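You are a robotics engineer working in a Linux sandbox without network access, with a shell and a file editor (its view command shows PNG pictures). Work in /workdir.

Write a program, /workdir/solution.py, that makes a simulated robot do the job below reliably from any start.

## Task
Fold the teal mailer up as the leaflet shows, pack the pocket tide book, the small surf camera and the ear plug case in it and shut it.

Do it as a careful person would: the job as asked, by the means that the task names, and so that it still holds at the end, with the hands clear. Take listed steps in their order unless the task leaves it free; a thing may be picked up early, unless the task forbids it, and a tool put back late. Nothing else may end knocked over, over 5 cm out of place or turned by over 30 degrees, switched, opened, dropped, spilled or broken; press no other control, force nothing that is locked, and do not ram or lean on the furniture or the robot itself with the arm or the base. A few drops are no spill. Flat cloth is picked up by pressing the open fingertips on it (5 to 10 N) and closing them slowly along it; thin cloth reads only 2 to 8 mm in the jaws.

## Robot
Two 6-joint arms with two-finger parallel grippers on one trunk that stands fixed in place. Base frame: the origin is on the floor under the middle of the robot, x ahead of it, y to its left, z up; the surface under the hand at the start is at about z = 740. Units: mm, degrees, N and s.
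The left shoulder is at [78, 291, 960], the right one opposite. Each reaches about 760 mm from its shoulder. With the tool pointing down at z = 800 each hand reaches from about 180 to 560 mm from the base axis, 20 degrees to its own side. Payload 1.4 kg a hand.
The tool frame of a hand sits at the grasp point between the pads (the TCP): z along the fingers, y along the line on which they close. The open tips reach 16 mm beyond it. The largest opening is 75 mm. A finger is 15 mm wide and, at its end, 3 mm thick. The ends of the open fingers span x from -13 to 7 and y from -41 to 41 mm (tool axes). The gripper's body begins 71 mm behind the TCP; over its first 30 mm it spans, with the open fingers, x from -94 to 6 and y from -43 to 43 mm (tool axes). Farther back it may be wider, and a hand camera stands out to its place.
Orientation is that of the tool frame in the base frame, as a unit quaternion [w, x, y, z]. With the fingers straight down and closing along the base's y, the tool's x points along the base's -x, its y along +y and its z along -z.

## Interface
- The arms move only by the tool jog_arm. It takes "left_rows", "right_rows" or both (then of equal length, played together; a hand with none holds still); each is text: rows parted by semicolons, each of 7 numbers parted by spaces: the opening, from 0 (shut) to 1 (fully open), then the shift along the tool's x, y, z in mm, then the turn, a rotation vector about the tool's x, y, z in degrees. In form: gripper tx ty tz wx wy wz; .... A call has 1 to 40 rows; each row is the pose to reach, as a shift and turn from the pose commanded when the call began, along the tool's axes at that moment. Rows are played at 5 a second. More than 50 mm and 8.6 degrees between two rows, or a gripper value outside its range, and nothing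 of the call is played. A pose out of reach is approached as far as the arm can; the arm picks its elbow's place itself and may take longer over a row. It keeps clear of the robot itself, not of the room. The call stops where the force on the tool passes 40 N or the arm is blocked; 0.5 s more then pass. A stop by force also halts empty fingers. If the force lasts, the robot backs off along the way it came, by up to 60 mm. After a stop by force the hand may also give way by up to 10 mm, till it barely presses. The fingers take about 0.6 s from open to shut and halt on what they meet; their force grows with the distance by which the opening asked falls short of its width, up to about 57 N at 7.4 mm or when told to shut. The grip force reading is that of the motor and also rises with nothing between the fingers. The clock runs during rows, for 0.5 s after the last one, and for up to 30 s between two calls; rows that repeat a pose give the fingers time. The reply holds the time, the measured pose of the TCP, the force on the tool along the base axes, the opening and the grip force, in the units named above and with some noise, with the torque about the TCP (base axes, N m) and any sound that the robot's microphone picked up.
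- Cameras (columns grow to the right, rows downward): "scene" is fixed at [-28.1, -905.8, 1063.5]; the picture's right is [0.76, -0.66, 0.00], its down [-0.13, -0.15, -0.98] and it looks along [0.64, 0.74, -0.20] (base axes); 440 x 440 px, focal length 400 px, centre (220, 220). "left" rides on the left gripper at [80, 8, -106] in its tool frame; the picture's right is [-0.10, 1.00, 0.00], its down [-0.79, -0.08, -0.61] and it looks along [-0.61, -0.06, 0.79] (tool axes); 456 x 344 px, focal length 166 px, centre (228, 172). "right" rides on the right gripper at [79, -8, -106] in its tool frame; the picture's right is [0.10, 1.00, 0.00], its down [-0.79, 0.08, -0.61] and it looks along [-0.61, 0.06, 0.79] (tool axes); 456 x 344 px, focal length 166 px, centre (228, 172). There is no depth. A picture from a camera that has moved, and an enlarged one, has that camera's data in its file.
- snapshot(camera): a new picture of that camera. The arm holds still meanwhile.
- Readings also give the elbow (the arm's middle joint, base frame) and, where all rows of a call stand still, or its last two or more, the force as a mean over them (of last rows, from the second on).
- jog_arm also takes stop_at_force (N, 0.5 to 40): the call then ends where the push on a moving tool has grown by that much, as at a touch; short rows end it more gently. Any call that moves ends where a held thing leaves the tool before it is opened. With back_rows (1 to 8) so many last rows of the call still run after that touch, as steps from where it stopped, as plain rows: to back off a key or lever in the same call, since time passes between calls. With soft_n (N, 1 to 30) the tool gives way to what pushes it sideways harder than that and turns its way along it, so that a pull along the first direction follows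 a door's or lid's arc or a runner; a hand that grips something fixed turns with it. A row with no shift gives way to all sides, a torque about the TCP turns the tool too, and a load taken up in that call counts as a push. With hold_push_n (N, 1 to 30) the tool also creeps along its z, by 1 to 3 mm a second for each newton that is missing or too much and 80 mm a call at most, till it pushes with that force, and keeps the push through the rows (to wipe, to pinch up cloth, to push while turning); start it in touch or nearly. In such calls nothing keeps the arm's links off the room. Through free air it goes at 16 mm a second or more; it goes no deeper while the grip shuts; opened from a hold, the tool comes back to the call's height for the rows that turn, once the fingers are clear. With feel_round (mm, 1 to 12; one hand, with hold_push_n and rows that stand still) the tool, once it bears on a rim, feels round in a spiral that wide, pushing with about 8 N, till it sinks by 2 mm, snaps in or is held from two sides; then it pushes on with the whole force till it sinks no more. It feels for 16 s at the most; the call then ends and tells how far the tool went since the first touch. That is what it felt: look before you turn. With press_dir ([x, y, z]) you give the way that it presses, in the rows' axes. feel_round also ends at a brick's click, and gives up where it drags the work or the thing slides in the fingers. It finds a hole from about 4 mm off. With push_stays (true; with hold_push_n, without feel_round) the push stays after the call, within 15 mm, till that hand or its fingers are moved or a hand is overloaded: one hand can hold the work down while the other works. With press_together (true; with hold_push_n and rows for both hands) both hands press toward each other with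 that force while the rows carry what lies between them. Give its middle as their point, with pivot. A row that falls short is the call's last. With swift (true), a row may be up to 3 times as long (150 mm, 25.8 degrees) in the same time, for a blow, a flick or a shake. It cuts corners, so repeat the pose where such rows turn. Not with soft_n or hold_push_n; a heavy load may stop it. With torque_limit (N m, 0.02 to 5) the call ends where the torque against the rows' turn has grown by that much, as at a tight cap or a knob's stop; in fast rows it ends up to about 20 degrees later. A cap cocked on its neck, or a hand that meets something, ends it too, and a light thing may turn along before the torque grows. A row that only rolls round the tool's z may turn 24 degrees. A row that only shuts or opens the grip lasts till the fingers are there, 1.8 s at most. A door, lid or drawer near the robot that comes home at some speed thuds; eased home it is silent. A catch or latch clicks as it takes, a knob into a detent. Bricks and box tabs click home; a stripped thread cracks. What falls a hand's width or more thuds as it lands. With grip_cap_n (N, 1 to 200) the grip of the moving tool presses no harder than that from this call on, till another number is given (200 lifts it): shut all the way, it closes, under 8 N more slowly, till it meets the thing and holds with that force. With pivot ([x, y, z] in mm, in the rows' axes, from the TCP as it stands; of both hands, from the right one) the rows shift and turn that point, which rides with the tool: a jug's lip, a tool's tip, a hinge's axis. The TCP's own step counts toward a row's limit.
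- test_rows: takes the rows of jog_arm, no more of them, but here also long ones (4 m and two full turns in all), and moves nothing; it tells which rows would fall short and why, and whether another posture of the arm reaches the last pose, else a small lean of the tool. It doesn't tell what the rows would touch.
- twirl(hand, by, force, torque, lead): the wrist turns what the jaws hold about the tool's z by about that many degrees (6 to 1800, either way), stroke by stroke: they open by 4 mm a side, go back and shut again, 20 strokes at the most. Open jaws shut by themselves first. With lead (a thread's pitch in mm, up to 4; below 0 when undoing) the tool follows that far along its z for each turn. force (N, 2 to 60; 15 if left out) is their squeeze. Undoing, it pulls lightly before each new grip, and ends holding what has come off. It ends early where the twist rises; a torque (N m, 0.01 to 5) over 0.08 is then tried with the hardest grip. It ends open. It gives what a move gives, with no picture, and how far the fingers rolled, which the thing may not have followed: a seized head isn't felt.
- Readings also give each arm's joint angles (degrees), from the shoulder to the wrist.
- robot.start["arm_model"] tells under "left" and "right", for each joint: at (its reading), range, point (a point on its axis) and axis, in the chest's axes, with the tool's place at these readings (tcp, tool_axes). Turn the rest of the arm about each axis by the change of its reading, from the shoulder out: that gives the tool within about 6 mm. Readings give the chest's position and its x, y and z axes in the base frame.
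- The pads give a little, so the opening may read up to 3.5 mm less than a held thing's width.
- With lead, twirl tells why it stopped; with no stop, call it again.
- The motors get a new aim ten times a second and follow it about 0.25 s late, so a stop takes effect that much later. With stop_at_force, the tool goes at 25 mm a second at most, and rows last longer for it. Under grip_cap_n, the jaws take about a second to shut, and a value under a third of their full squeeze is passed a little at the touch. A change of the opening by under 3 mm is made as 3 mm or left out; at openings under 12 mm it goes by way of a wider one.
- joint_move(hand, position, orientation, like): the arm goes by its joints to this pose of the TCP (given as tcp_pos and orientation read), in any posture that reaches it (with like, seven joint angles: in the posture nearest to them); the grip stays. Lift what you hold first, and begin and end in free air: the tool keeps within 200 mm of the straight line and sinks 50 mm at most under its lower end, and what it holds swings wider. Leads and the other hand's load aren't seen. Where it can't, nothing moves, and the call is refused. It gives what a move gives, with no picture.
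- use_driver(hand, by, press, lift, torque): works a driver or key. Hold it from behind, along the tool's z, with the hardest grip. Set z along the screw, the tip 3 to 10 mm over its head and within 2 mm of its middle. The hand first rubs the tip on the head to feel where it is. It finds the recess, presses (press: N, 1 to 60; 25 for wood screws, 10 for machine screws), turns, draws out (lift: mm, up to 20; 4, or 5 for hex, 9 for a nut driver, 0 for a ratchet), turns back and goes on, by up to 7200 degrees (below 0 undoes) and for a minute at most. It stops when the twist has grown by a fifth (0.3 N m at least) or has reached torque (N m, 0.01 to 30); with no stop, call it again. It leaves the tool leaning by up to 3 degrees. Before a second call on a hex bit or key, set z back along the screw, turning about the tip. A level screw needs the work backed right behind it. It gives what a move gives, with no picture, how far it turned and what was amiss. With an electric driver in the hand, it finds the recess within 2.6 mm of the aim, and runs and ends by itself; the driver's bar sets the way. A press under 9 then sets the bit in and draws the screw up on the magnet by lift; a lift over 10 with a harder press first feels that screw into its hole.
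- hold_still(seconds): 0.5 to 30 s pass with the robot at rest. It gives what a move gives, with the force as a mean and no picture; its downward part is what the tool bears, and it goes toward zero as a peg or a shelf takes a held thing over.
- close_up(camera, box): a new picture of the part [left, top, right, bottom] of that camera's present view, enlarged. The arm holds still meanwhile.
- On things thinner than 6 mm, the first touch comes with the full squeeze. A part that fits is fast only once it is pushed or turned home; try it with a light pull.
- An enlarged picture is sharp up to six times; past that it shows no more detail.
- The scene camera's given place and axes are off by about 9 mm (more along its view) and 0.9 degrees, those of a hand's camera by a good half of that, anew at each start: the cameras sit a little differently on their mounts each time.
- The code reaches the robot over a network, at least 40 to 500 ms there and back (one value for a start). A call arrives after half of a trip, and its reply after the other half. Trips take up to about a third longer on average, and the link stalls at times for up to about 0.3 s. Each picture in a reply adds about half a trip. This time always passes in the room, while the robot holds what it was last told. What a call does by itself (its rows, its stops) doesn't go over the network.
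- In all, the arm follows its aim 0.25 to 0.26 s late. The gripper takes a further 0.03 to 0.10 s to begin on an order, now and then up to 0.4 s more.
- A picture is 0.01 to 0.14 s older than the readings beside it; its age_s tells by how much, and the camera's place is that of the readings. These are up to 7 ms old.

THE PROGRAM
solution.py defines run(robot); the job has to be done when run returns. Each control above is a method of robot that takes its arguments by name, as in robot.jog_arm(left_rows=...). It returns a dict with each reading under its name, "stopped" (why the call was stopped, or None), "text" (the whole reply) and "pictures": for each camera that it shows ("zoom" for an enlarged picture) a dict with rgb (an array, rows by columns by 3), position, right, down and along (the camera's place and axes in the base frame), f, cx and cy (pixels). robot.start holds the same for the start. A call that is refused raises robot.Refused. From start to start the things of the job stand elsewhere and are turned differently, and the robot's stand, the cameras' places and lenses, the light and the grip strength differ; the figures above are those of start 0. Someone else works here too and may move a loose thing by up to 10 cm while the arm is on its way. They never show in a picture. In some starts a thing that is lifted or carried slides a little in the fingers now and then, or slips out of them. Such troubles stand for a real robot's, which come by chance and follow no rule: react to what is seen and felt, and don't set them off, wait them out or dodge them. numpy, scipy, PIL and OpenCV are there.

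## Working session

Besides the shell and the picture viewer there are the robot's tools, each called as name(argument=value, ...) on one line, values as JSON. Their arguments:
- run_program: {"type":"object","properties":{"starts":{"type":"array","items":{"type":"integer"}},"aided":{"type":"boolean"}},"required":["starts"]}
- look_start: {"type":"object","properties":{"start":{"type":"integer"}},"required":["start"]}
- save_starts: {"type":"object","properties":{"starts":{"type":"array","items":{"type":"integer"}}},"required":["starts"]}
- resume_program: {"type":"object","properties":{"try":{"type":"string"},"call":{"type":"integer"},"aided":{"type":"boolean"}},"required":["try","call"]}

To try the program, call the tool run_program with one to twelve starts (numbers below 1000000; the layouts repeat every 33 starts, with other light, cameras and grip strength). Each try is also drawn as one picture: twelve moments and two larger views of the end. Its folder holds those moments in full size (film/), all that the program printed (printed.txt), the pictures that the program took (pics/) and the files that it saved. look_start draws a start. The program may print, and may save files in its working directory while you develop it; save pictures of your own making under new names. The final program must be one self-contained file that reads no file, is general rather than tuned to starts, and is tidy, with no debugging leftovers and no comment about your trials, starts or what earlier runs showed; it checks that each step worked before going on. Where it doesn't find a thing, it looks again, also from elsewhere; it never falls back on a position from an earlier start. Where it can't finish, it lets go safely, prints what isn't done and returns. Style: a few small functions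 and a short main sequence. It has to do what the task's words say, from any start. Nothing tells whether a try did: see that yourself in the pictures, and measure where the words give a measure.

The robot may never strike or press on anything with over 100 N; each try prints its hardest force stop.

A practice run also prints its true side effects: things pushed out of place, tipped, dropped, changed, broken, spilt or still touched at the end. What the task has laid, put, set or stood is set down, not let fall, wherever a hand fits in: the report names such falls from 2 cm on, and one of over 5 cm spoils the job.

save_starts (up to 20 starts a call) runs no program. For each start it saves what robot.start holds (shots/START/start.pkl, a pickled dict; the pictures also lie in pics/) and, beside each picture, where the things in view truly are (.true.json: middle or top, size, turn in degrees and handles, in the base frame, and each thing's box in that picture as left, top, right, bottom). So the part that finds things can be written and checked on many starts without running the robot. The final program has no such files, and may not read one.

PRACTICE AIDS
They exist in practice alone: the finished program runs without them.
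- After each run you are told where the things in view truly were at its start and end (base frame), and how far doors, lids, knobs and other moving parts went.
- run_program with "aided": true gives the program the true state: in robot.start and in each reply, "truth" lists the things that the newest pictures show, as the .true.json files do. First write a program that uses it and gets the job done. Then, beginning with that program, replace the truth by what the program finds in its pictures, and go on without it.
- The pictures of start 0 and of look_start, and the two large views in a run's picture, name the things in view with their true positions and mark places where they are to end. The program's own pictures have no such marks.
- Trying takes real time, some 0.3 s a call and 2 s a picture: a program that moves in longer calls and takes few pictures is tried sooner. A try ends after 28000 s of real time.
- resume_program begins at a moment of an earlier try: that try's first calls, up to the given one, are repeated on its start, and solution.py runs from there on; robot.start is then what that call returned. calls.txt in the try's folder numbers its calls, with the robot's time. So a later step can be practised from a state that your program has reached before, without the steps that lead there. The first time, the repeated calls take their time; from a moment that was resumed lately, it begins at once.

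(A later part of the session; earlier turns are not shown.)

run_program(starts=[318,312,319,321,302,305,323,324,325,326,327,328], aided=true)

```text
start 318: the program ran to its end; ended at 1328 s after 776 calls; force stops 0; side effects: none; picture: runs/135_start318/film.png
truly, at the start (base frame, mm): teal mailer middle [506.0, 23.0, 741.0], turned 28.0 degrees; pocket tide book middle [522.0, 325.0, 748.0], turned 86.0 degrees; teal mailer inside top [504.0, 26.0, 743.0], turned 28.0 degrees; small surf camera middle [462.0, -305.0, 752.0], turned -48.0 degrees; ear plug case middle [272.0, 409.0, 749.0], turned -27.0 degrees; teal mailer left lid wing middle [336.0, 125.0, 741.0], turned to 0.0 degrees (shut 90.0, open 0.0); teal mailer tuck flap middle [390.0, 244.0, 741.0], turned to -0.0 degrees (shut 90.0, open 0.0); teal mailer lid middle [427.0, 173.0, 741.0], turned to -0.0 degrees (shut 90.0, open 0.0); teal mailer left back ear middle [369.0, 45.0, 741.0], turned to 0.0 degrees (shut 90.0, open 0.0); teal mailer back wall middle [466.0, 99.0, 741.0], turned to -0.0 degrees (shut 90.0, open 0.0); leaflet middle [680.0, -366.0, 873.0], turned -81.0 degrees; teal mailer left outer wall middle [398.0, -34.0, 741.0], turned to -0.0 degrees (shut 90.0, open 0.0); teal mailer left wall top middle [367.0, -51.0, 741.0], turned to 0.0 degrees (shut 90.0, open 0.0); teal mailer left inner wall middle [337.0, -67.0, 741.0], turned to 0.0 degrees (shut 90.0, open 0.0); teal mailer right lid wing middle [518.0, 221.0, 741.0], turned to 0.0 degrees (shut 90.0, open 0.0); teal mailer right back ear middle [565.0, 149.0, 741.0], turned to 0.0 degrees (shut 90.0, open 0.0)
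truly, at the end (base frame, mm): teal mailer middle [439.0, 114.0, 741.0], turned -87.0 degrees; teal mailer inside top [443.0, 114.0, 743.0], turned -87.0 degrees; small surf camera middle [415.0, 137.0, 755.0], turned -86.0 degrees; teal mailer left wall top middle [435.0, 202.0, 805.0], turned to 89.0 degrees (shut 90.0, open 0.0); teal mailer left front ear middle [404.0, 200.0, 772.0], turned to 89.5 degrees (shut 90.0, open 0.0); teal mailer left outer wall middle [435.0, 205.0, 773.0], turned to 89.6 degrees (shut 90.0, open 0.0); teal mailer left inner wall middle [435.0, 198.0, 774.0], turned to 90.4 degrees (shut 90.0, open 0.0); teal mailer left back ear middle [464.0, 203.0, 771.0], turned to 89.5 degrees (shut 90.0, open 0.0); teal mailer front wall middle [384.0, 112.0, 773.0], turned to 89.2 degrees (shut 90.0, open 0.0); teal mailer tuck flap middle [387.0, 112.0, 772.0], turned to 88.2 degrees (shut 90.0, open 0.0); teal mailer lid middle [439.0, 114.0, 802.0], turned to 91.4 degrees (shut 90.0, open 0.0); teal mailer back wall middle [492.0, 116.0, 773.0], turned to 91.2 degrees (shut 90.0, open 0.0); leaflet middle [682.0, -365.0, 873.0], turned -82.0 degrees; teal mailer right wall top middle [443.0, 26.0, 805.0], turned to 86.0 degrees (shut 90.0, open 0.0); teal mailer right lid wing middle [444.0, 35.0, 779.0], turned to 90.8 degrees (shut 90.0, open 0.0); teal mailer right front ear middle [412.0, 25.0, 772.0], turned to 89.5 degrees (shut 90.0, open 0.0)
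truly, parts that move: teal mailer left lid wing turns from 90 (shut) to 0 (open) degrees: 0 at the start, -0.1 to 156.1 on the way, 92.1 at the end; teal mailer tuck flap turns from 90 (shut) to 0 (open) degrees: -0 at the start, -2.5 to 131.5 on the way, 88.2 at the end; teal mailer lid turns from 90 (shut) to 0 (open) degrees: -0 at the start, -7.3 to 91.4 on the way, 91.4 at the end; teal mailer left back ear turns from 90 (shut) to 0 (open) degrees: 0 at the start, -40 to 148.5 on the way, 89.5 at the end; teal mailer back wall turns from 90 (shut) to 0 (open) degrees: -0 at the start, -0 to 149.9 on the way, 91.2 at the end; teal mailer left outer wall turns from 90 (shut) to 0 (open) degrees: -0 at the start, -0 to 90.4 on the way, 89.6 at the end; teal mailer left wall top turns from 90 (shut) to 0 (open) degrees: 0 at the start, 0 to 98.6 on the way, 89 at the end; teal mailer left inner wall turns from 90 (shut) to 0 (open) degrees: 0 at the start, -0.1 to 107.6 on the way, 90.4 at the end
The mailer is folded, packed and shut.

start 312: the program ran to its end; ended at 1501 s after 840 calls; force stops 0; side effects: none; picture: runs/135_start312/film.png
truly, at the start (base frame, mm): teal mailer middle [397.0, -41.0, 741.0], turned -68.0 degrees; pocket tide book middle [405.0, 311.0, 748.0], turned -29.0 degrees; teal mailer inside top [400.0, -39.0, 743.0], turned -68.0 degrees; small surf camera middle [312.0, -288.0, 752.0], turned -96.0 degrees; ear plug case middle [463.0, 197.0, 749.0], turned 22.0 degrees; teal mailer front wall middle [317.0, -72.0, 741.0], turned to 0.0 degrees (shut 90.0, open 0.0); teal mailer right front ear middle [360.0, -175.0, 741.0], turned to -0.0 degrees (shut 90.0, open 0.0); teal mailer right outer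 wall middle [442.0, -154.0, 741.0], turned to -0.0 degrees (shut 90.0, open 0.0); teal mailer left front ear middle [277.0, 32.0, 741.0], turned to -0.0 degrees (shut 90.0, open 0.0); teal mailer right wall top middle [455.0, -187.0, 741.0], turned to 0.0 degrees (shut 90.0, open 0.0); teal mailer right inner wall middle [467.0, -219.0, 741.0], turned to 0.0 degrees (shut 90.0, open 0.0); teal mailer back wall middle [476.0, -9.0, 741.0], turned to -0.0 degrees (shut 90.0, open 0.0); teal mailer left outer wall middle [351.0, 73.0, 741.0], turned to -0.0 degrees (shut 90.0, open 0.0); teal mailer right back ear middle [516.0, -113.0, 741.0], turned to 0.0 degrees (shut 90.0, open 0.0); teal mailer left wall top middle [338.0, 106.0, 741.0], turned to 0.0 degrees (shut 90.0, open 0.0); teal mailer left back ear middle [434.0, 94.0, 741.0], turned to 0.0 degrees (shut 90.0, open 0.0)
truly, at the end (base frame, mm): teal mailer middle [462.0, 100.0, 741.0], turned -91.0 degrees; teal mailer inside top [466.0, 100.0, 743.0], turned -91.0 degrees; small surf camera middle [442.0, 126.0, 755.0], turned -91.0 degrees; teal mailer left wall top middle [462.0, 188.0, 805.0], turned to 89.1 degrees (shut 90.0, open 0.0); teal mailer left front ear middle [432.0, 188.0, 772.0], turned to 89.5 degrees (shut 90.0, open 0.0); teal mailer left outer wall middle [463.0, 191.0, 773.0], turned to 89.6 degrees (shut 90.0, open 0.0); teal mailer left inner wall middle [462.0, 184.0, 774.0], turned to 90.3 degrees (shut 90.0, open 0.0); teal mailer left lid wing middle [463.0, 176.0, 779.0], turned to 97.6 degrees (shut 90.0, open 0.0); teal mailer left back ear middle [492.0, 187.0, 771.0], turned to 89.5 degrees (shut 90.0, open 0.0); teal mailer front wall middle [407.0, 101.0, 773.0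], turned to 89.3 degrees (shut 90.0, open 0.0); teal mailer tuck flap middle [410.0, 100.0, 772.0], turned to 88.3 degrees (shut 90.0, open 0.0); teal mailer lid middle [462.0, 100.0, 802.0], turned to 91.3 degrees (shut 90.0, open 0.0); teal mailer back wall middle [515.0, 99.0, 773.0], turned to 91.1 degrees (shut 90.0, open 0.0); teal mailer right wall top middle [461.0, 12.0, 805.0], turned to 89.4 degrees (shut 90.0, open 0.0); teal mailer right front ear middle [430.0, 13.0, 772.0], turned to 89.5 degrees (shut 90.0, open 0.0); teal mailer right lid wing middle [462.0, 21.0, 779.0], turned to 91.9 degrees (shut 90.0, open 0.0)
truly, parts that move: teal mailer front wall turns from 90 (shut) to 0 (open) degrees: 0 at the start, 0 to 140.1 on the way, 89.3 at the end; teal mailer right front ear turns from 90 (shut) to 0 (open) degrees: -0 at the start, -7.6 to 147.5 on the way, 89.5 at the end; teal mailer right outer wall turns from 90 (shut) to 0 (open) degrees: -0 at the start, -0 to 90.4 on the way, 89.6 at the end; teal mailer left front ear turns from 90 (shut) to 0 (open) degrees: -0 at the start, -7.6 to 154.1 on the way, 89.5 at the end; teal mailer right wall top turns from 90 (shut) to 0 (open) degrees: 0 at the start, 0 to 97.6 on the way, 89.4 at the end; teal mailer right inner wall turns from 90 (shut) to 0 (open) degrees: 0 at the start, 0 to 110 on the way, 89.9 at the end; teal mailer back wall turns from 90 (shut) to 0 (open) degrees: -0 at the start, -0.1 to 150.7 on the way, 91.1 at the end; teal mailer left outer wall turns from 90 (shut) to 0 (open) degrees: -0 at the start, -0 to 90.4 on the way, 89.6 at the end
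The mailer is folded, packed and shut.

start 319: the program ran to its end; ended at 1485 s after 845 calls; force stops 0; side effects: none; picture: runs/135_start319/film.png
truly, at the start (base frame, mm): teal mailer middle [420.0, 56.0, 741.0], turned -75.0 degrees; pocket tide book middle [670.0, 356.0, 748.0], turned 61.0 degrees; teal mailer inside top [424.0, 57.0, 743.0], turned -75.0 degrees; small surf camera middle [629.0, -203.0, 752.0], turned -35.0 degrees; ear plug case middle [448.0, 497.0, 749.0], turned 91.0 degrees; teal mailer left inner wall middle [371.0, 241.0, 741.0], turned to 0.0 degrees (shut 90.0, open 0.0); teal mailer left wall top middle [380.0, 208.0, 741.0], turned to 0.0 degrees (shut 90.0, open 0.0); teal mailer left front ear middle [310.0, 142.0, 741.0], turned to -0.0 degrees (shut 90.0, open 0.0); teal mailer left outer wall middle [389.0, 175.0, 741.0], turned to -0.0 degrees (shut 90.0, open 0.0); teal mailer right front ear middle [367.0, -73.0, 741.0], turned to -0.0 degrees (shut 90.0, open 0.0); teal mailer left back ear middle [473.0, 185.0, 741.0], turned to 0.0 degrees (shut 90.0, open 0.0); teal mailer front wall middle [338.0, 34.0, 741.0], turned to -0.0 degrees (shut 90.0, open 0.0); teal mailer right outer wall middle [451.0, -62.0, 741.0], turned to -0.0 degrees (shut 90.0, open 0.0); teal mailer right wall top middle [460.0, -96.0, 741.0], turned to 0.0 degrees (shut 90.0, open 0.0); teal mailer right inner wall middle [469.0, -129.0, 741.0], turned to 0.0 degrees (shut 90.0, open 0.0); teal mailer left lid wing middle [558.0, 199.0, 741.0], turned to 0.0 degrees (shut 90.0, open 0.0)
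truly, at the end (base frame, mm): teal mailer middle [457.0, 100.0, 741.0], turned -92.0 degrees; teal mailer inside top [461.0, 100.0, 743.0], turned -92.0 degrees; small surf camera middle [441.0, 123.0, 755.0], turned 88.0 degrees; teal mailer left wall top middle [461.0, 188.0, 805.0], turned to 88.4 degrees (shut 90.0, open 0.0); teal mailer left front ear middle [430.0, 189.0, 772.0], turned to 89.5 degrees (shut 90.0, open 0.0); teal mailer left outer wall middle [461.0, 191.0, 773.0], turned to 89.6 degrees (shut 90.0, open 0.0); teal mailer left inner wall middle [461.0, 184.0, 774.0], turned to 90.9 degrees (shut 90.0, open 0.0); teal mailer left lid wing middle [461.0, 177.0, 779.0], turned to 97.8 degrees (shut 90.0, open 0.0); teal mailer left back ear middle [490.0, 187.0, 771.0], turned to 89.5 degrees (shut 90.0, open 0.0); teal mailer front wall middle [403.0, 102.0, 773.0], turned to 89.2 degrees (shut 90.0, open 0.0); teal mailer tuck flap middle [406.0, 102.0, 772.0], turned to 88.4 degrees (shut 90.0, open 0.0); teal mailer lid middle [458.0, 100.0, 802.0], turned to 91.2 degrees (shut 90.0, open 0.0); teal mailer back wall middle [511.0, 98.0, 773.0], turned to 91.1 degrees (shut 90.0, open 0.0); teal mailer right wall top middle [454.0, 13.0, 805.0], turned to 82.4 degrees (shut 90.0, open 0.0); teal mailer right front ear middle [423.0, 14.0, 772.0], turned to 89.5 degrees (shut 90.0, open 0.0); teal mailer right lid wing middle [455.0, 23.0, 779.0], turned to 95.5 degrees (shut 90.0, open 0.0)
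truly, parts that move: teal mailer left inner wall turns from 90 (shut) to 0 (open) degrees: 0 at the start, 0 to 107.4 on the way, 90.9 at the end; teal mailer left wall top turns from 90 (shut) to 0 (open) degrees: 0 at the start, 0 to 99.2 on the way, 88.4 at the end; teal mailer left front ear turns from 90 (shut) to 0 (open) degrees: -0 at the start, -3.6 to 153 on the way, 89.5 at the end; teal mailer left outer wall turns from 90 (shut) to 0 (open) degrees: -0 at the start, -0 to 90.4 on the way, 89.6 at the end; teal mailer right front ear turns from 90 (shut) to 0 (open) degrees: -0 at the start, -3.6 to 149.7 on the way, 89.5 at the end; teal mailer left back ear turns from 90 (shut) to 0 (open) degrees: 0 at the start, -27.2 to 159.9 on the way, 89.5 at the end; teal mailer front wall turns from 90 (shut) to 0 (open) degrees: -0 at the start, -0 to 137.4 on the way, 89.2 at the end; teal mailer right outer wall turns from 90 (shut) to 0 (open) degrees: -0 at the start, -0 to 90.6 on the way, 89.6 at the end
The mailer is folded, packed and shut.

start 321: the program ran to its end; ended at 1697 s after 826 calls; force stops 0; side effects: none; picture: runs/135_start321/film.png
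truly, at the start (base frame, mm): teal mailer middle [452.0, -22.0, 741.0], turned 56.0 degrees; pocket tide book middle [552.0, 341.0, 748.0], turned -101.0 degrees; teal mailer inside top [448.0, -20.0, 743.0], turned 56.0 degrees; small surf camera middle [290.0, -381.0, 752.0], turned -108.0 degrees; ear plug case middle [464.0, 215.0, 749.0], turned 91.0 degrees; teal mailer left back ear middle [320.0, -68.0, 741.0], turned to 0.0 degrees (shut 90.0, open 0.0); teal mailer left lid wing middle [254.0, -13.0, 741.0], turned to 0.0 degrees (shut 90.0, open 0.0); teal mailer left wall top middle [364.0, -153.0, 741.0], turned to 0.0 degrees (shut 90.0, open 0.0); teal mailer left inner wall middle [345.0, -181.0, 741.0], turned to 0.0 degrees (shut 90.0, open 0.0); teal mailer left outer wall middle [383.0, -124.0, 741.0], turned to -0.0 degrees (shut 90.0, open 0.0); teal mailer back wall middle [381.0, 25.0, 741.0], turned to -0.0 degrees (shut 90.0, open 0.0); teal mailer lid middle [311.0, 72.0, 741.0], turned to -0.0 degrees (shut 90.0, open 0.0); teal mailer tuck flap middle [245.0, 117.0, 741.0], turned to -0.0 degrees (shut 90.0, open 0.0); teal mailer left front ear middle [459.0, -162.0, 741.0], turned to -0.0 degrees (shut 90.0, open 0.0); teal mailer front wall middle [522.0, -70.0, 741.0], turned to 0.0 degrees (shut 90.0, open 0.0); teal mailer right lid wing middle [368.0, 157.0, 741.0], turned to 0.0 degrees (shut 90.0, open 0.0)
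truly, at the end (base frame, mm): teal mailer middle [445.0, 101.0, 741.0], turned -95.0 degrees; teal mailer inside top [449.0, 101.0, 743.0], turned -95.0 degrees; small surf camera middle [428.0, 127.0, 755.0], turned -95.0 degrees; teal mailer left wall top middle [453.0, 188.0, 805.0], turned to 86.7 degrees (shut 90.0, open 0.0); teal mailer left front ear middle [423.0, 191.0, 772.0], turned to 89.5 degrees (shut 90.0, open 0.0); teal mailer left outer wall middle [453.0, 192.0, 773.0], turned to 89.6 degrees (shut 90.0, open 0.0); teal mailer left inner wall middle [453.0, 185.0, 774.0], turned to 92.7 degrees (shut 90.0, open 0.0); teal mailer left back ear middle [482.0, 186.0, 771.0], turned to 89.5 degrees (shut 90.0, open 0.0); teal mailer front wall middle [391.0, 106.0, 773.0], turned to 89.3 degrees (shut 90.0, open 0.0); teal mailer tuck flap middle [394.0, 106.0, 772.0], turned to 88.2 degrees (shut 90.0, open 0.0); teal mailer lid middle [446.0, 101.0, 802.0], turned to 91.4 degrees (shut 90.0, open 0.0); leaflet middle [626.0, -488.0, 873.0], turned -94.0 degrees; teal mailer back wall middle [499.0, 97.0, 773.0], turned to 91.1 degrees (shut 90.0, open 0.0); teal mailer right wall top middle [438.0, 14.0, 805.0], turned to 85.6 degrees (shut 90.0, open 0.0); teal mailer right front ear middle [407.0, 16.0, 772.0], turned to 89.5 degrees (shut 90.0, open 0.0); teal mailer right lid wing middle [440.0, 24.0, 779.0], turned to 95.9 degrees (shut 90.0, open 0.0)
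truly, parts that move: teal mailer left back ear turns from 90 (shut) to 0 (open) degrees: 0 at the start, -41.9 to 154.3 on the way, 89.5 at the end; teal mailer left lid wing turns from 90 (shut) to 0 (open) degrees: 0 at the start, 0 to 165.9 on the way, 98.2 at the end; teal mailer left wall top turns from 90 (shut) to 0 (open) degrees: 0 at the start, 0 to 98.3 on the way, 86.7 at the end; teal mailer left inner wall turns from 90 (shut) to 0 (open) degrees: 0 at the start, -0.1 to 106 on the way, 92.7 at the end; teal mailer left outer wall turns from 90 (shut) to 0 (open) degrees: -0 at the start, -0 to 90.4 on the way, 89.6 at the end; teal mailer back wall turns from 90 (shut) to 0 (open) degrees: -0 at the start, -0.1 to 150.3 on the way, 91.1 at the end; teal mailer lid turns from 90 (shut) to 0 (open) degrees: -0 at the start, -7.2 to 91.4 on the way, 91.4 at the end; teal mailer tuck flap turns from 90 (shut) to 0 (open) degrees: -0 at the start, -0 to 131 on the way, 88.2 at the end
The mailer is folded, packed and shut.

start 302: the program ran to its end; ended at 1715 s after 874 calls; force stops 0; side effects: none; picture: runs/135_start302/film.png
truly, at the start (base frame, mm): teal mailer middle [333.0, 43.0, 741.0], turned 44.0 degrees; pocket tide book middle [524.0, 318.0, 748.0], turned -80.0 degrees; teal mailer inside top [330.0, 46.0, 743.0], turned 44.0 degrees; small surf camera middle [343.0, -202.0, 752.0], turned -120.0 degrees; ear plug case middle [499.0, 466.0, 749.0], turned -45.0 degrees; teal mailer left outer wall middle [245.0, -42.0, 741.0], turned to -0.0 degrees (shut 90.0, open 0.0); teal mailer left wall top middle [220.0, -66.0, 741.0], turned to 0.0 degrees (shut 90.0, open 0.0); teal mailer left front ear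 middle [312.0, -94.0, 741.0], turned to -0.0 degrees (shut 90.0, open 0.0); teal mailer left inner wall middle [196.0, -90.0, 741.0], turned to 0.0 degrees (shut 90.0, open 0.0); teal mailer left back ear middle [195.0, 26.0, 741.0], turned to 0.0 degrees (shut 90.0, open 0.0); teal mailer front wall middle [393.0, -18.0, 741.0], turned to 0.0 degrees (shut 90.0, open 0.0); teal mailer back wall middle [274.0, 105.0, 741.0], turned to -0.0 degrees (shut 90.0, open 0.0); teal mailer left lid wing middle [141.0, 94.0, 741.0], turned to 0.0 degrees (shut 90.0, open 0.0); teal mailer lid middle [215.0, 165.0, 741.0], turned to -0.0 degrees (shut 90.0, open 0.0); teal mailer right front ear middle [472.0, 60.0, 741.0], turned to -0.0 degrees (shut 90.0, open 0.0); teal mailer right outer wall middle [421.0, 129.0, 741.0], turned to -0.0 degrees (shut 90.0, open 0.0)
truly, at the end (base frame, mm): teal mailer middle [444.0, 104.0, 741.0], turned -90.0 degrees; teal mailer inside top [448.0, 104.0, 743.0], turned -90.0 degrees; small surf camera middle [419.0, 130.0, 755.0], turned -89.0 degrees; teal mailer left wall top middle [444.0, 192.0, 805.0], turned to 90.2 degrees (shut 90.0, open 0.0); teal mailer left front ear middle [414.0, 192.0, 772.0], turned to 89.5 degrees (shut 90.0, open 0.0); teal mailer left outer wall middle [444.0, 195.0, 773.0], turned to 89.6 degrees (shut 90.0, open 0.0); teal mailer left inner wall middle [444.0, 188.0, 774.0], turned to 89.1 degrees (shut 90.0, open 0.0); teal mailer left back ear middle [474.0, 191.0, 771.0], turned to 89.5 degrees (shut 90.0, open 0.0); teal mailer front wall middle [390.0, 104.0, 773.0], turned to 89.3 degrees (shut 90.0, open 0.0); teal mailer tuck flap middle [393.0, 104.0, 772.0], turned to 88.1 degrees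 (shut 90.0, open 0.0); teal mailer lid middle [445.0, 104.0, 802.0], turned to 91.4 degrees (shut 90.0, open 0.0); leaflet middle [635.0, -290.0, 873.0], turned -106.0 degrees; teal mailer back wall middle [498.0, 104.0, 773.0], turned to 91.1 degrees (shut 90.0, open 0.0); teal mailer right wall top middle [444.0, 16.0, 805.0], turned to 88.7 degrees (shut 90.0, open 0.0); teal mailer right front ear middle [414.0, 16.0, 772.0], turned to 89.5 degrees (shut 90.0, open 0.0); teal mailer right lid wing middle [445.0, 25.0, 779.0], turned to 92.1 degrees (shut 90.0, open 0.0)
truly, parts that move: teal mailer left outer wall turns from 90 (shut) to 0 (open) degrees: -0 at the start, -0 to 90.4 on the way, 89.6 at the end; teal mailer left wall top turns from 90 (shut) to 0 (open) degrees: 0 at the start, 0 to 99.3 on the way, 90.2 at the end; teal mailer left front ear turns from 90 (shut) to 0 (open) degrees: -0 at the start, -6.9 to 160.4 on the way, 89.5 at the end; teal mailer left inner wall turns from 90 (shut) to 0 (open) degrees: 0 at the start, -0.1 to 104.4 on the way, 89.1 at the end; teal mailer left back ear turns from 90 (shut) to 0 (open) degrees: 0 at the start, -51.1 to 153.2 on the way, 89.5 at the end; teal mailer front wall turns from 90 (shut) to 0 (open) degrees: 0 at the start, 0 to 139.4 on the way, 89.3 at the end; teal mailer back wall turns from 90 (shut) to 0 (open) degrees: -0 at the start, -0.1 to 152.8 on the way, 91.1 at the end; teal mailer left lid wing turns from 90 (shut) to 0 (open) degrees: 0 at the start, 0 to 156.2 on the way, 91.7 at the end
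The mailer is folded, packed and shut.

start 305: the program ran to its end; ended at 2231 s after 1072 calls; force stops 0; side effects: none; picture: runs/135_start305/film.png
truly, at the start (base frame, mm): teal mailer middle [474.0, 177.0, 741.0], turned -142.0 degrees; pocket tide book middle [391.0, 387.0, 748.0], turned 94.0 degrees; teal mailer inside top [476.0, 174.0, 743.0], turned -142.0 degrees; small surf camera middle [417.0, -70.0, 752.0], turned 123.0 degrees; ear plug case middle [591.0, 426.0, 749.0], turned -5.0 degrees; teal mailer right inner wall middle [323.0, 59.0, 741.0], turned to -0.0 degrees (shut 90.0, open 0.0); teal mailer right wall top middle [350.0, 80.0, 741.0], turned to -0.0 degrees (shut 90.0, open 0.0); teal mailer right outer wall middle [377.0, 101.0, 741.0], turned to -0.0 degrees (shut 90.0, open 0.0); teal mailer right front ear middle [334.0, 174.0, 741.0], turned to -0.0 degrees (shut 90.0, open 0.0); teal mailer right back ear middle [438.0, 42.0, 741.0], turned to 0.0 degrees (shut 90.0, open 0.0); teal mailer front wall middle [421.0, 244.0, 741.0], turned to 0.0 degrees (shut 90.0, open 0.0); teal mailer right lid wing middle [498.0, -20.0, 741.0], turned to 0.0 degrees (shut 90.0, open 0.0); teal mailer back wall middle [527.0, 110.0, 741.0], turned to -0.0 degrees (shut 90.0, open 0.0); teal mailer left front ear middle [509.0, 312.0, 741.0], turned to -0.0 degrees (shut 90.0, open 0.0); teal mailer lid middle [579.0, 44.0, 741.0], turned to -0.0 degrees (shut 90.0, open 0.0); teal mailer left outer wall middle [570.0, 253.0, 741.0], turned to -0.0 degrees (shut 90.0, open 0.0)
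truly, at the end (base frame, mm): teal mailer middle [442.0, 84.0, 741.0], turned -93.0 degrees; pocket tide book middle [444.0, 43.0, 751.0], turned 1.0 degrees; teal mailer inside top [446.0, 84.0, 743.0], turned -93.0 degrees; ear plug case middle [471.0, 112.0, 752.0], turned -56.0 degrees; teal mailer left wall top middle [446.0, 172.0, 805.0], turned to 88.0 degrees (shut 90.0, open 0.0); teal mailer left outer wall middle [446.0, 175.0, 773.0], turned to 89.6 degrees (shut 90.0, open 0.0); teal mailer left inner wall middle [446.0, 168.0, 774.0], turned to 91.3 degrees (shut 90.0, open 0.0); teal mailer left lid wing middle [447.0, 162.0, 779.0], turned to 93.5 degrees (shut 90.0, open 0.0); teal mailer front wall middle [388.0, 86.0, 773.0], turned to 89.3 degrees (shut 90.0, open 0.0); teal mailer tuck flap middle [391.0, 86.0, 772.0], turned to 88.1 degrees (shut 90.0, open 0.0); teal mailer lid middle [442.0, 84.0, 802.0], turned to 91.5 degrees (shut 90.0, open 0.0); teal mailer back wall middle [495.0, 82.0, 773.0], turned to 91.1 degrees (shut 90.0, open 0.0); teal mailer right wall top middle [438.0, -4.0, 805.0], turned to 89.0 degrees (shut 90.0, open 0.0); teal mailer right lid wing middle [440.0, 5.0, 779.0], turned to 90.5 degrees (shut 90.0, open 0.0)
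truly, parts that move: teal mailer right inner wall turns from 90 (shut) to 0 (open) degrees: -0 at the start, -0.2 to 108.9 on the way, 90.4 at the end; teal mailer right wall top turns from 90 (shut) to 0 (open) degrees: -0 at the start, -0.3 to 97.4 on the way, 89 at the end; teal mailer right outer wall turns from 90 (shut) to 0 (open) degrees: -0 at the start, -0 to 90.6 on the way, 89.6 at the end; teal mailer right front ear turns from 90 (shut) to 0 (open) degrees: -0 at the start, -9.9 to 159.9 on the way, 89.5 at the end; teal mailer right back ear turns from 90 (shut) to 0 (open) degrees: 0 at the start, -33.8 to 155.2 on the way, 89.5 at the end; teal mailer front wall turns from 90 (shut) to 0 (open) degrees: 0 at the start, -0.1 to 141.2 on the way, 89.3 at the end; teal mailer right lid wing turns from 90 (shut) to 0 (open) degrees: 0 at the start, -0.3 to 155.9 on the way, 90.5 at the end; teal mailer back wall turns from 90 (shut) to 0 (open) degrees: -0 at the start, -0.2 to 148.4 on the way, 91.1 at the end
The mailer is folded, packed and shut.

start 323: the program ran to its end; ended at 1455 s after 817 calls; force stops 1, the hardest at 40 N; side effects: none; picture: runs/135_start323/film.png
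truly, at the start (base frame, mm): teal mailer middle [424.0, 158.0, 741.0], turned -13.0 degrees; pocket tide book middle [355.0, 539.0, 748.0], turned -66.0 degrees; teal mailer inside top [425.0, 162.0, 743.0], turned -13.0 degrees; small surf camera middle [410.0, -32.0, 752.0], turned -55.0 degrees; ear plug case middle [310.0, 417.0, 749.0], turned 170.0 degrees; teal mailer left front ear middle [297.0, 101.0, 741.0], turned to -0.0 degrees (shut 90.0, open 0.0); teal mailer left lid wing middle [362.0, 346.0, 741.0], turned to 0.0 degrees (shut 90.0, open 0.0); teal mailer front wall middle [405.0, 75.0, 741.0], turned to 0.0 degrees (shut 90.0, open 0.0); teal mailer left outer wall middle [305.0, 186.0, 741.0], turned to -0.0 degrees (shut 90.0, open 0.0); teal mailer left wall top middle [271.0, 193.0, 741.0], turned to 0.0 degrees (shut 90.0, open 0.0); teal mailer left back ear middle [335.0, 265.0, 741.0], turned to 0.0 degrees (shut 90.0, open 0.0); teal mailer left inner wall middle [237.0, 201.0, 741.0], turned to 0.0 degrees (shut 90.0, open 0.0); teal mailer tuck flap middle [480.0, 402.0, 741.0], turned to -0.0 degrees (shut 90.0, open 0.0); teal mailer lid middle [462.0, 323.0, 741.0], turned to -0.0 degrees (shut 90.0, open 0.0); teal mailer back wall middle [443.0, 242.0, 741.0], turned to -0.0 degrees (shut 90.0, open 0.0); teal mailer right front ear middle [514.0, 51.0, 741.0], turned to -0.0 degrees (shut 90.0, open 0.0)
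truly, at the end (base frame, mm): teal mailer middle [461.0, 114.0, 741.0], turned -88.0 degrees; teal mailer inside top [465.0, 114.0, 743.0], turned -88.0 degrees; small surf camera middle [439.0, 139.0, 755.0], turned -88.0 degrees; teal mailer left wall top middle [458.0, 201.0, 805.0], turned to 90.1 degrees (shut 90.0, open 0.0); teal mailer left front ear middle [428.0, 200.0, 772.0], turned to 89.5 degrees (shut 90.0, open 0.0); teal mailer left outer wall middle [458.0, 205.0, 773.0], turned to 89.6 degrees (shut 90.0, open 0.0); teal mailer left inner wall middle [459.0, 198.0, 774.0], turned to 89.2 degrees (shut 90.0, open 0.0); teal mailer left back ear middle [488.0, 202.0, 771.0], turned to 89.5 degrees (shut 90.0, open 0.0); teal mailer front wall middle [407.0, 112.0, 773.0], turned to 89.2 degrees (shut 90.0, open 0.0); teal mailer tuck flap middle [410.0, 112.0, 772.0], turned to 88.2 degrees (shut 90.0, open 0.0); teal mailer lid middle [461.0, 114.0, 802.0], turned to 91.4 degrees (shut 90.0, open 0.0); leaflet middle [667.0, -312.0, 873.0], turned -96.0 degrees; teal mailer back wall middle [514.0, 115.0, 773.0], turned to 91.2 degrees (shut 90.0, open 0.0); teal mailer right wall top middle [464.0, 26.0, 805.0], turned to 84.1 degrees (shut 90.0, open 0.0); teal mailer right front ear middle [433.0, 25.0, 772.0], turned to 89.5 degrees (shut 90.0, open 0.0); teal mailer right lid wing middle [464.0, 36.0, 779.0], turned to 94.9 degrees (shut 90.0, open 0.0)
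truly, parts that move: teal mailer left front ear turns from 90 (shut) to 0 (open) degrees: -0 at the start, -10.7 to 157.7 on the way, 89.5 at the end; teal mailer left lid wing turns from 90 (shut) to 0 (open) degrees: 0 at the start, 0 to 165.8 on the way, 98 at the end; teal mailer front wall turns from 90 (shut) to 0 (open) degrees: 0 at the start, 0 to 141.6 on the way, 89.2 at the end; teal mailer left outer wall turns from 90 (shut) to 0 (open) degrees: -0 at the start, -0 to 90.5 on the way, 89.6 at the end; teal mailer left wall top turns from 90 (shut) to 0 (open) degrees: 0 at the start, -0.1 to 99.2 on the way, 90.1 at the end; teal mailer left back ear turns from 90 (shut) to 0 (open) degrees: 0 at the start, -47 to 159.4 on the way, 89.5 at the end; teal mailer left inner wall turns from 90 (shut) to 0 (open) degrees: 0 at the start, -0.1 to 107.3 on the way, 89.2 at the end; teal mailer tuck flap turns from 90 (shut) to 0 (open) degrees: -0 at the start, -0 to 131.6 on the way, 88.2 at the end
The mailer is folded, packed and shut.

start 324: the program ran to its end; ended at 1665 s after 906 calls; force stops 0; side effects: none; picture: runs/135_start324/film.png
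truly, at the start (base frame, mm): teal mailer middle [455.0, 101.0, 741.0], turned -73.0 degrees; pocket tide book middle [501.0, 470.0, 748.0], turned -107.0 degrees; teal mailer inside top [459.0, 103.0, 743.0], turned -73.0 degrees; small surf camera middle [303.0, -127.0, 752.0], turned -124.0 degrees; ear plug case middle [529.0, 365.0, 749.0], turned 149.0 degrees; teal mailer right front ear middle [407.0, -30.0, 741.0], turned to -0.0 degrees (shut 90.0, open 0.0); teal mailer front wall middle [374.0, 76.0, 741.0], turned to 0.0 degrees (shut 90.0, open 0.0); teal mailer left inner wall middle [399.0, 285.0, 741.0], turned to 0.0 degrees (shut 90.0, open 0.0); teal mailer left wall top middle [409.0, 252.0, 741.0], turned to 0.0 degrees (shut 90.0, open 0.0); teal mailer left front ear middle [342.0, 183.0, 741.0], turned to -0.0 degrees (shut 90.0, open 0.0); teal mailer left outer wall middle [419.0, 219.0, 741.0], turned to -0.0 degrees (shut 90.0, open 0.0); teal mailer right outer wall middle [491.0, -16.0, 741.0], turned to -0.0 degrees (shut 90.0, open 0.0); teal mailer right wall top middle [501.0, -49.0, 741.0], turned to 0.0 degrees (shut 90.0, open 0.0); teal mailer right inner wall middle [511.0, -82.0, 741.0], turned to 0.0 degrees (shut 90.0, open 0.0); teal mailer left back ear middle [503.0, 232.0, 741.0], turned to 0.0 degrees (shut 90.0, open 0.0); teal mailer right back ear middle [568.0, 20.0, 741.0], turned to 0.0 degrees (shut 90.0, open 0.0)
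truly, at the end (base frame, mm): teal mailer middle [458.0, 108.0, 741.0], turned -92.0 degrees; pocket tide book middle [463.0, 63.0, 751.0], turned 178.0 degrees; teal mailer inside top [462.0, 108.0, 743.0], turned -92.0 degrees; ear plug case middle [479.0, 133.0, 752.0], turned 58.0 degrees; teal mailer left wall top middle [460.0, 196.0, 805.0], turned to 90.1 degrees (shut 90.0, open 0.0); teal mailer left outer wall middle [460.0, 199.0, 773.0], turned to 89.6 degrees (shut 90.0, open 0.0); teal mailer left inner wall middle [460.0, 192.0, 774.0], turned to 89.3 degrees (shut 90.0, open 0.0); teal mailer left lid wing middle [461.0, 185.0, 779.0], turned to 97.5 degrees (shut 90.0, open 0.0); teal mailer front wall middle [403.0, 110.0, 773.0], turned to 89.2 degrees (shut 90.0, open 0.0); teal mailer tuck flap middle [406.0, 109.0, 772.0], turned to 88.3 degrees (shut 90.0, open 0.0); teal mailer lid middle [458.0, 108.0, 802.0], turned to 91.3 degrees (shut 90.0, open 0.0); teal mailer back wall middle [511.0, 107.0, 773.0], turned to 91.2 degrees (shut 90.0, open 0.0); teal mailer right wall top middle [455.0, 20.0, 805.0], turned to 84.6 degrees (shut 90.0, open 0.0)
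truly, parts that move: teal mailer right front ear turns from 90 (shut) to 0 (open) degrees: -0 at the start, -9.5 to 149.3 on the way, 89.5 at the end; teal mailer front wall turns from 90 (shut) to 0 (open) degrees: 0 at the start, 0 to 141 on the way, 89.2 at the end; teal mailer left inner wall turns from 90 (shut) to 0 (open) degrees: 0 at the start, -0.1 to 105.4 on the way, 89.3 at the end; teal mailer left wall top turns from 90 (shut) to 0 (open) degrees: 0 at the start, -0.1 to 98.6 on the way, 90.1 at the end; teal mailer left front ear turns from 90 (shut) to 0 (open) degrees: -0 at the start, -9.5 to 156.2 on the way, 89.5 at the end; teal mailer left outer wall turns from 90 (shut) to 0 (open) degrees: -0 at the start, -0 to 90.5 on the way, 89.6 at the end; teal mailer right outer wall turns from 90 (shut) to 0 (open) degrees: -0 at the start, -0 to 90.4 on the way, 89.6 at the end; teal mailer right wall top turns from 90 (shut) to 0 (open) degrees: 0 at the start, 0 to 98.6 on the way, 84.6 at the end
The mailer is folded, packed and shut.

start 325: the program ran to its end; ended at 1373 s after 822 calls; force stops 0; side effects: none; picture: runs/135_start325/film.png
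truly, at the start (base frame, mm): teal mailer middle [271.0, 6.0, 741.0], turned -79.0 degrees; pocket tide book middle [408.0, 387.0, 748.0], turned 61.0 degrees; teal mailer inside top [275.0, 7.0, 743.0], turned -79.0 degrees; small surf camera middle [339.0, -356.0, 752.0], turned 13.0 degrees; ear plug case middle [426.0, 255.0, 749.0], turned -28.0 degrees; teal mailer right outer wall middle [294.0, -114.0, 741.0], turned to -0.0 degrees (shut 90.0, open 0.0); teal mailer right back ear middle [374.0, -87.0, 741.0], turned to 0.0 degrees (shut 90.0, open 0.0); teal mailer right wall top middle [300.0, -148.0, 741.0], turned to 0.0 degrees (shut 90.0, open 0.0); teal mailer right inner wall middle [307.0, -182.0, 741.0], turned to 0.0 degrees (shut 90.0, open 0.0); teal mailer right front ear middle [209.0, -119.0, 741.0], turned to -0.0 degrees (shut 90.0, open 0.0); teal mailer back wall middle [355.0, 22.0, 741.0], turned to -0.0 degrees (shut 90.0, open 0.0); teal mailer left back ear middle [333.0, 131.0, 741.0], turned to 0.0 degrees (shut 90.0, open 0.0); teal mailer left wall top middle [241.0, 161.0, 741.0], turned to 0.0 degrees (shut 90.0, open 0.0); teal mailer right lid wing middle [457.0, -63.0, 741.0], turned to 0.0 degrees (shut 90.0, open 0.0); teal mailer left outer wall middle [248.0, 127.0, 741.0], turned to -0.0 degrees (shut 90.0, open 0.0); teal mailer left inner wall middle [235.0, 194.0, 741.0], turned to 0.0 degrees (shut 90.0, open 0.0)
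truly, at the end (base frame, mm): teal mailer middle [458.0, 102.0, 741.0], turned -90.0 degrees; teal mailer inside top [462.0, 102.0, 743.0], turned -90.0 degrees; small surf camera middle [435.0, 124.0, 755.0], turned 89.0 degrees; teal mailer left wall top middle [457.0, 190.0, 805.0], turned to 85.3 degrees (shut 90.0, open 0.0); teal mailer left front ear middle [427.0, 189.0, 772.0], turned to 89.5 degrees (shut 90.0, open 0.0); teal mailer left outer wall middle [457.0, 193.0, 773.0], turned to 89.6 degrees (shut 90.0, open 0.0); teal mailer left inner wall middle [457.0, 186.0, 774.0], turned to 94.0 degrees (shut 90.0, open 0.0); teal mailer left lid wing middle [458.0, 180.0, 779.0], turned to 92.4 degrees (shut 90.0, open 0.0); teal mailer left back ear middle [487.0, 190.0, 771.0], turned to 89.5 degrees (shut 90.0, open 0.0); teal mailer front wall middle [403.0, 102.0, 773.0], turned to 89.2 degrees (shut 90.0, open 0.0); teal mailer tuck flap middle [406.0, 102.0, 772.0], turned to 88.2 degrees (shut 90.0, open 0.0); teal mailer lid middle [458.0, 102.0, 802.0], turned to 91.4 degrees (shut 90.0, open 0.0); teal mailer back wall middle [511.0, 102.0, 773.0], turned to 91.2 degrees (shut 90.0, open 0.0); leaflet middle [678.0, -479.0, 873.0], turned -85.0 degrees; teal mailer right wall top middle [458.0, 14.0, 805.0], turned to 90.1 degrees (shut 90.0, open 0.0); teal mailer right front ear middle [428.0, 14.0, 772.0], turned to 89.5 degrees (shut 90.0, open 0.0)
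truly, parts that move: teal mailer right outer wall turns from 90 (shut) to 0 (open) degrees: -0 at the start, -0 to 90.5 on the way, 89.6 at the end; teal mailer right back ear turns from 90 (shut) to 0 (open) degrees: 0 at the start, -52.4 to 156.6 on the way, 89.5 at the end; teal mailer right wall top turns from 90 (shut) to 0 (open) degrees: 0 at the start, 0 to 97.1 on the way, 90.1 at the end; teal mailer right inner wall turns from 90 (shut) to 0 (open) degrees: 0 at the start, -0.1 to 109.2 on the way, 89.3 at the end; teal mailer right front ear turns from 90 (shut) to 0 (open) degrees: -0 at the start, -6.7 to 154.4 on the way, 89.5 at the end; teal mailer back wall turns from 90 (shut) to 0 (open) degrees: -0 at the start, -0.2 to 153.2 on the way, 91.2 at the end; teal mailer left back ear turns from 90 (shut) to 0 (open) degrees: 0 at the start, -52.4 to 166.3 on the way, 89.5 at the end; teal mailer left wall top turns from 90 (shut) to 0 (open) degrees: 0 at the start, -0.1 to 98.7 on the way, 85.3 at the end
The mailer is folded, packed and shut.

start 326: the program ran to its end; ended at 1542 s after 849 calls; force stops 0; side effects: none; picture: runs/135_start326/film.png
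truly, at the start (base frame, mm): teal mailer middle [320.0, 195.0, 741.0], turned 46.0 degrees; pocket tide book middle [513.0, 449.0, 748.0], turned 33.0 degrees; teal mailer inside top [318.0, 198.0, 743.0], turned 46.0 degrees; small surf camera middle [305.0, -157.0, 752.0], turned 69.0 degrees; ear plug case middle [332.0, 451.0, 749.0], turned 63.0 degrees; teal mailer left front ear middle [304.0, 57.0, 741.0], turned to -0.0 degrees (shut 90.0, open 0.0); teal mailer right back ear middle [337.0, 334.0, 741.0], turned to 0.0 degrees (shut 90.0, open 0.0); teal mailer right lid wing middle [270.0, 387.0, 741.0], turned to 0.0 degrees (shut 90.0, open 0.0); teal mailer left wall top middle [211.0, 82.0, 741.0], turned to 0.0 degrees (shut 90.0, open 0.0); teal mailer left outer wall middle [235.0, 107.0, 741.0], turned to -0.0 degrees (shut 90.0, open 0.0); teal mailer left inner wall middle [187.0, 57.0, 741.0], turned to 0.0 degrees (shut 90.0, open 0.0); teal mailer back wall middle [259.0, 255.0, 741.0], turned to -0.0 degrees (shut 90.0, open 0.0); teal mailer lid middle [198.0, 313.0, 741.0], turned to -0.0 degrees (shut 90.0, open 0.0); teal mailer right outer wall middle [406.0, 283.0, 741.0], turned to -0.0 degrees (shut 90.0, open 0.0); teal mailer right wall top middle [430.0, 308.0, 741.0], turned to 0.0 degrees (shut 90.0, open 0.0); teal mailer front wall middle [382.0, 136.0, 741.0], turned to 0.0 degrees (shut 90.0, open 0.0)
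truly, at the end (base frame, mm): teal mailer middle [430.0, 120.0, 741.0], turned -86.0 degrees; teal mailer inside top [434.0, 120.0, 743.0], turned -86.0 degrees; small surf camera middle [406.0, 145.0, 755.0], turned 95.0 degrees; teal mailer left wall top middle [423.0, 207.0, 805.0], turned to 89.1 degrees (shut 90.0, open 0.0); teal mailer left front ear middle [393.0, 205.0, 772.0], turned to 89.5 degrees (shut 90.0, open 0.0); teal mailer left outer wall middle [423.0, 211.0, 773.0], turned to 89.6 degrees (shut 90.0, open 0.0); teal mailer left inner wall middle [424.0, 203.0, 774.0], turned to 90.3 degrees (shut 90.0, open 0.0); teal mailer left back ear middle [453.0, 209.0, 771.0], turned to 89.5 degrees (shut 90.0, open 0.0); teal mailer front wall middle [376.0, 116.0, 773.0], turned to 89.3 degrees (shut 90.0, open 0.0); teal mailer tuck flap middle [379.0, 116.0, 772.0], turned to 88.2 degrees (shut 90.0, open 0.0); teal mailer lid middle [430.0, 120.0, 802.0], turned to 91.4 degrees (shut 90.0, open 0.0); leaflet middle [624.0, -259.0, 873.0], turned -109.0 degrees; teal mailer back wall middle [483.0, 124.0, 773.0], turned to 91.1 degrees (shut 90.0, open 0.0); teal mailer right wall top middle [437.0, 32.0, 805.0], turned to 89.4 degrees (shut 90.0, open 0.0); teal mailer right lid wing middle [437.0, 42.0, 779.0], turned to 92.6 degrees (shut 90.0, open 0.0); teal mailer right front ear middle [406.0, 30.0, 772.0], turned to 89.5 degrees (shut 90.0, open 0.0)
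truly, parts that move: teal mailer left front ear turns from 90 (shut) to 0 (open) degrees: -0 at the start, -11.5 to 159.4 on the way, 89.5 at the end; teal mailer right back ear turns from 90 (shut) to 0 (open) degrees: 0 at the start, -53.4 to 161.5 on the way, 89.5 at the end; teal mailer right lid wing turns from 90 (shut) to 0 (open) degrees: 0 at the start, -1.6 to 157.4 on the way, 92.6 at the end; teal mailer left wall top turns from 90 (shut) to 0 (open) degrees: 0 at the start, 0 to 98.8 on the way, 89.1 at the end; teal mailer left outer wall turns from 90 (shut) to 0 (open) degrees: -0 at the start, -0 to 90.4 on the way, 89.6 at the end; teal mailer left inner wall turns from 90 (shut) to 0 (open) degrees: 0 at the start, -0.1 to 109.8 on the way, 90.3 at the end; teal mailer back wall turns from 90 (shut) to 0 (open) degrees: -0 at the start, -0 to 153.4 on the way, 91.1 at the end; teal mailer lid turns from 90 (shut) to 0 (open) degrees: -0 at the start, -12.7 to 91.4 on the way, 91.4 at the end
The mailer is folded, packed and shut.

start 327: the program ran to its end; ended at 1564 s after 937 calls; force stops 0; side effects: none; picture: runs/135_start327/film.png
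truly, at the start (base frame, mm): teal mailer middle [483.0, 96.0, 741.0], turned 152.0 degrees; pocket tide book middle [563.0, 404.0, 748.0], turned -107.0 degrees; teal mailer inside top [481.0, 93.0, 743.0], turned 152.0 degrees; small surf camera middle [270.0, -205.0, 752.0], turned 107.0 degrees; ear plug case middle [572.0, 274.0, 749.0], turned -31.0 degrees; teal mailer right lid wing middle [313.0, -6.0, 741.0], turned to 0.0 degrees (shut 90.0, open 0.0); teal mailer right inner wall middle [314.0, 186.0, 741.0], turned to 0.0 degrees (shut 90.0, open 0.0); teal mailer right wall top middle [344.0, 170.0, 741.0], turned to 0.0 degrees (shut 90.0, open 0.0); teal mailer right back ear middle [345.0, 74.0, 741.0], turned to 0.0 degrees (shut 90.0, open 0.0); teal mailer lid middle [404.0, -54.0, 741.0], turned to -0.0 degrees (shut 90.0, open 0.0); teal mailer tuck flap middle [366.0, -124.0, 741.0], turned to -0.0 degrees (shut 90.0, open 0.0); teal mailer right front ear middle [424.0, 223.0, 741.0], turned to -0.0 degrees (shut 90.0, open 0.0); teal mailer right outer wall middle [375.0, 154.0, 741.0], turned to -0.0 degrees (shut 90.0, open 0.0); teal mailer back wall middle [443.0, 21.0, 741.0], turned to -0.0 degrees (shut 90.0, open 0.0); teal mailer left lid wing middle [495.0, -102.0, 741.0], turned to 0.0 degrees (shut 90.0, open 0.0); teal mailer front wall middle [523.0, 172.0, 741.0], turned to 0.0 degrees (shut 90.0, open 0.0)
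truly, at the end (base frame, mm): teal mailer middle [449.0, 109.0, 741.0], turned -92.0 degrees; pocket tide book middle [458.0, 74.0, 751.0], turned 177.0 degrees; teal mailer inside top [453.0, 109.0, 743.0], turned -92.0 degrees; ear plug case middle [475.0, 140.0, 752.0], turned -152.0 degrees; teal mailer left wall top middle [453.0, 197.0, 805.0], turned to 88.1 degrees (shut 90.0, open 0.0); teal mailer left outer wall middle [453.0, 200.0, 773.0], turned to 89.6 degrees (shut 90.0, open 0.0); teal mailer left inner wall middle [453.0, 193.0, 774.0], turned to 91.3 degrees (shut 90.0, open 0.0); teal mailer left lid wing middle [453.0, 187.0, 779.0], turned to 94.7 degrees (shut 90.0, open 0.0); teal mailer front wall middle [395.0, 112.0, 773.0], turned to 89.3 degrees (shut 90.0, open 0.0); teal mailer tuck flap middle [398.0, 112.0, 772.0], turned to 88.4 degrees (shut 90.0, open 0.0); teal mailer lid middle [449.0, 109.0, 802.0], turned to 91.2 degrees (shut 90.0, open 0.0); teal mailer back wall middle [502.0, 107.0, 773.0], turned to 91.1 degrees (shut 90.0, open 0.0); teal mailer right wall top middle [445.0, 22.0, 805.0], turned to 84.8 degrees (shut 90.0, open 0.0); teal mailer right lid wing middle [447.0, 32.0, 779.0], turned to 94.4 degrees (shut 90.0, open 0.0); teal mailer right inner wall middle [445.0, 26.0, 774.0], turned to 94.5 degrees (shut 90.0, open 0.0); teal mailer right outer wall middle [445.0, 19.0, 773.0], turned to 89.6 degrees (shut 90.0, open 0.0)
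truly, parts that move: teal mailer right lid wing turns from 90 (shut) to 0 (open) degrees: 0 at the start, 0 to 158.9 on the way, 94.4 at the end; teal mailer right inner wall turns from 90 (shut) to 0 (open) degrees: 0 at the start, 0 to 111.1 on the way, 94.5 at the end; teal mailer right wall top turns from 90 (shut) to 0 (open) degrees: 0 at the start, 0 to 98.4 on the way, 84.8 at the end; teal mailer right back ear turns from 90 (shut) to 0 (open) degrees: 0 at the start, -47.7 to 156.5 on the way, 89.5 at the end; teal mailer lid turns from 90 (shut) to 0 (open) degrees: -0 at the start, -7.1 to 91.4 on the way, 91.2 at the end; teal mailer tuck flap turns from 90 (shut) to 0 (open) degrees: -0 at the start, -1.7 to 131.5 on the way, 88.4 at the end; teal mailer right front ear turns from 90 (shut) to 0 (open) degrees: -0 at the start, -9.6 to 152.3 on the way, 89.5 at the end; teal mailer right outer wall turns from 90 (shut) to 0 (open) degrees: -0 at the start, -0 to 90.4 on the way, 89.6 at the end
The mailer is folded, packed and shut.

start 328: the program ran to its end; ended at 1430 s after 840 calls; force stops 1, the hardest at 40 N; side effects: none; picture: runs/135_start328/film.png
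truly, at the start (base frame, mm): teal mailer middle [493.0, -45.0, 741.0], turned 3.0 degrees; pocket tide book middle [390.0, 302.0, 748.0], turned -81.0 degrees; teal mailer inside top [493.0, -41.0, 743.0], turned 3.0 degrees; small surf camera middle [265.0, -260.0, 752.0], turned 109.0 degrees; ear plug case middle [297.0, 187.0, 749.0], turned -124.0 degrees; teal mailer left front ear middle [387.0, -135.0, 741.0], turned to -0.0 degrees (shut 90.0, open 0.0); teal mailer left wall top middle [336.0, -53.0, 741.0], turned to 0.0 degrees (shut 90.0, open 0.0); teal mailer left outer wall middle [371.0, -51.0, 741.0], turned to -0.0 degrees (shut 90.0, open 0.0); teal mailer left inner wall middle [302.0, -55.0, 741.0], turned to 0.0 degrees (shut 90.0, open 0.0); teal mailer front wall middle [498.0, -130.0, 741.0], turned to 0.0 degrees (shut 90.0, open 0.0); teal mailer left lid wing middle [382.0, 119.0, 741.0], turned to 0.0 degrees (shut 90.0, open 0.0); teal mailer left back ear middle [378.0, 33.0, 741.0], turned to 0.0 degrees (shut 90.0, open 0.0); teal mailer lid middle [484.0, 124.0, 741.0], turned to -0.0 degrees (shut 90.0, open 0.0); teal mailer tuck flap middle [480.0, 205.0, 741.0], turned to -0.0 degrees (shut 90.0, open 0.0); teal mailer back wall middle [489.0, 41.0, 741.0], turned to -0.0 degrees (shut 90.0, open 0.0); teal mailer right front ear middle [609.0, -123.0, 741.0], turned to -0.0 degrees (shut 90.0, open 0.0)
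truly, at the end (base frame, mm): teal mailer middle [465.0, 113.0, 741.0], turned -91.0 degrees; teal mailer inside top [469.0, 113.0, 743.0], turned -91.0 degrees; small surf camera middle [441.0, 136.0, 755.0], turned -90.0 degrees; teal mailer left wall top middle [466.0, 201.0, 805.0], turned to 85.4 degrees (shut 90.0, open 0.0); teal mailer left front ear middle [436.0, 201.0, 772.0], turned to 89.5 degrees (shut 90.0, open 0.0); teal mailer left outer wall middle [466.0, 204.0, 773.0], turned to 89.6 degrees (shut 90.0, open 0.0); teal mailer left inner wall middle [466.0, 197.0, 774.0], turned to 93.9 degrees (shut 90.0, open 0.0); teal mailer left lid wing middle [467.0, 189.0, 779.0], turned to 98.8 degrees (shut 90.0, open 0.0); teal mailer left back ear middle [496.0, 200.0, 771.0], turned to 89.5 degrees (shut 90.0, open 0.0); teal mailer front wall middle [410.0, 114.0, 773.0], turned to 89.2 degrees (shut 90.0, open 0.0); teal mailer tuck flap middle [413.0, 114.0, 772.0], turned to 88.2 degrees (shut 90.0, open 0.0); teal mailer lid middle [465.0, 113.0, 802.0], turned to 91.4 degrees (shut 90.0, open 0.0); teal mailer back wall middle [518.0, 112.0, 773.0], turned to 91.1 degrees (shut 90.0, open 0.0); teal mailer right wall top middle [463.0, 25.0, 805.0], turned to 87.2 degrees (shut 90.0, open 0.0); teal mailer right front ear middle [433.0, 26.0, 772.0], turned to 89.5 degrees (shut 90.0, open 0.0); leaflet middle [712.0, -355.0, 873.0], turned -96.0 degrees
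truly, parts that move: teal mailer left front ear turns from 90 (shut) to 0 (open) degrees: -0 at the start, -9.3 to 151.9 on the way, 89.5 at the end; teal mailer left wall top turns from 90 (shut) to 0 (open) degrees: 0 at the start, -0.1 to 98.6 on the way, 85.4 at the end; teal mailer left outer wall turns from 90 (shut) to 0 (open) degrees: -0 at the start, -0 to 90.4 on the way, 89.6 at the end; teal mailer left inner wall turns from 90 (shut) to 0 (open) degrees: 0 at the start, -0.1 to 108.9 on the way, 93.9 at the end; teal mailer front wall turns from 90 (shut) to 0 (open) degrees: 0 at the start, 0 to 141 on the way, 89.2 at the end; teal mailer left lid wing turns from 90 (shut) to 0 (open) degrees: 0 at the start, 0 to 167.2 on the way, 98.8 at the end; teal mailer left back ear turns from 90 (shut) to 0 (open) degrees: 0 at the start, -29.9 to 154.8 on the way, 89.5 at the end; teal mailer lid turns from 90 (shut) to 0 (open) degrees: -0 at the start, -5.7 to 91.4 on the way, 91.4 at the end
The mailer is folded, packed and shut.
```

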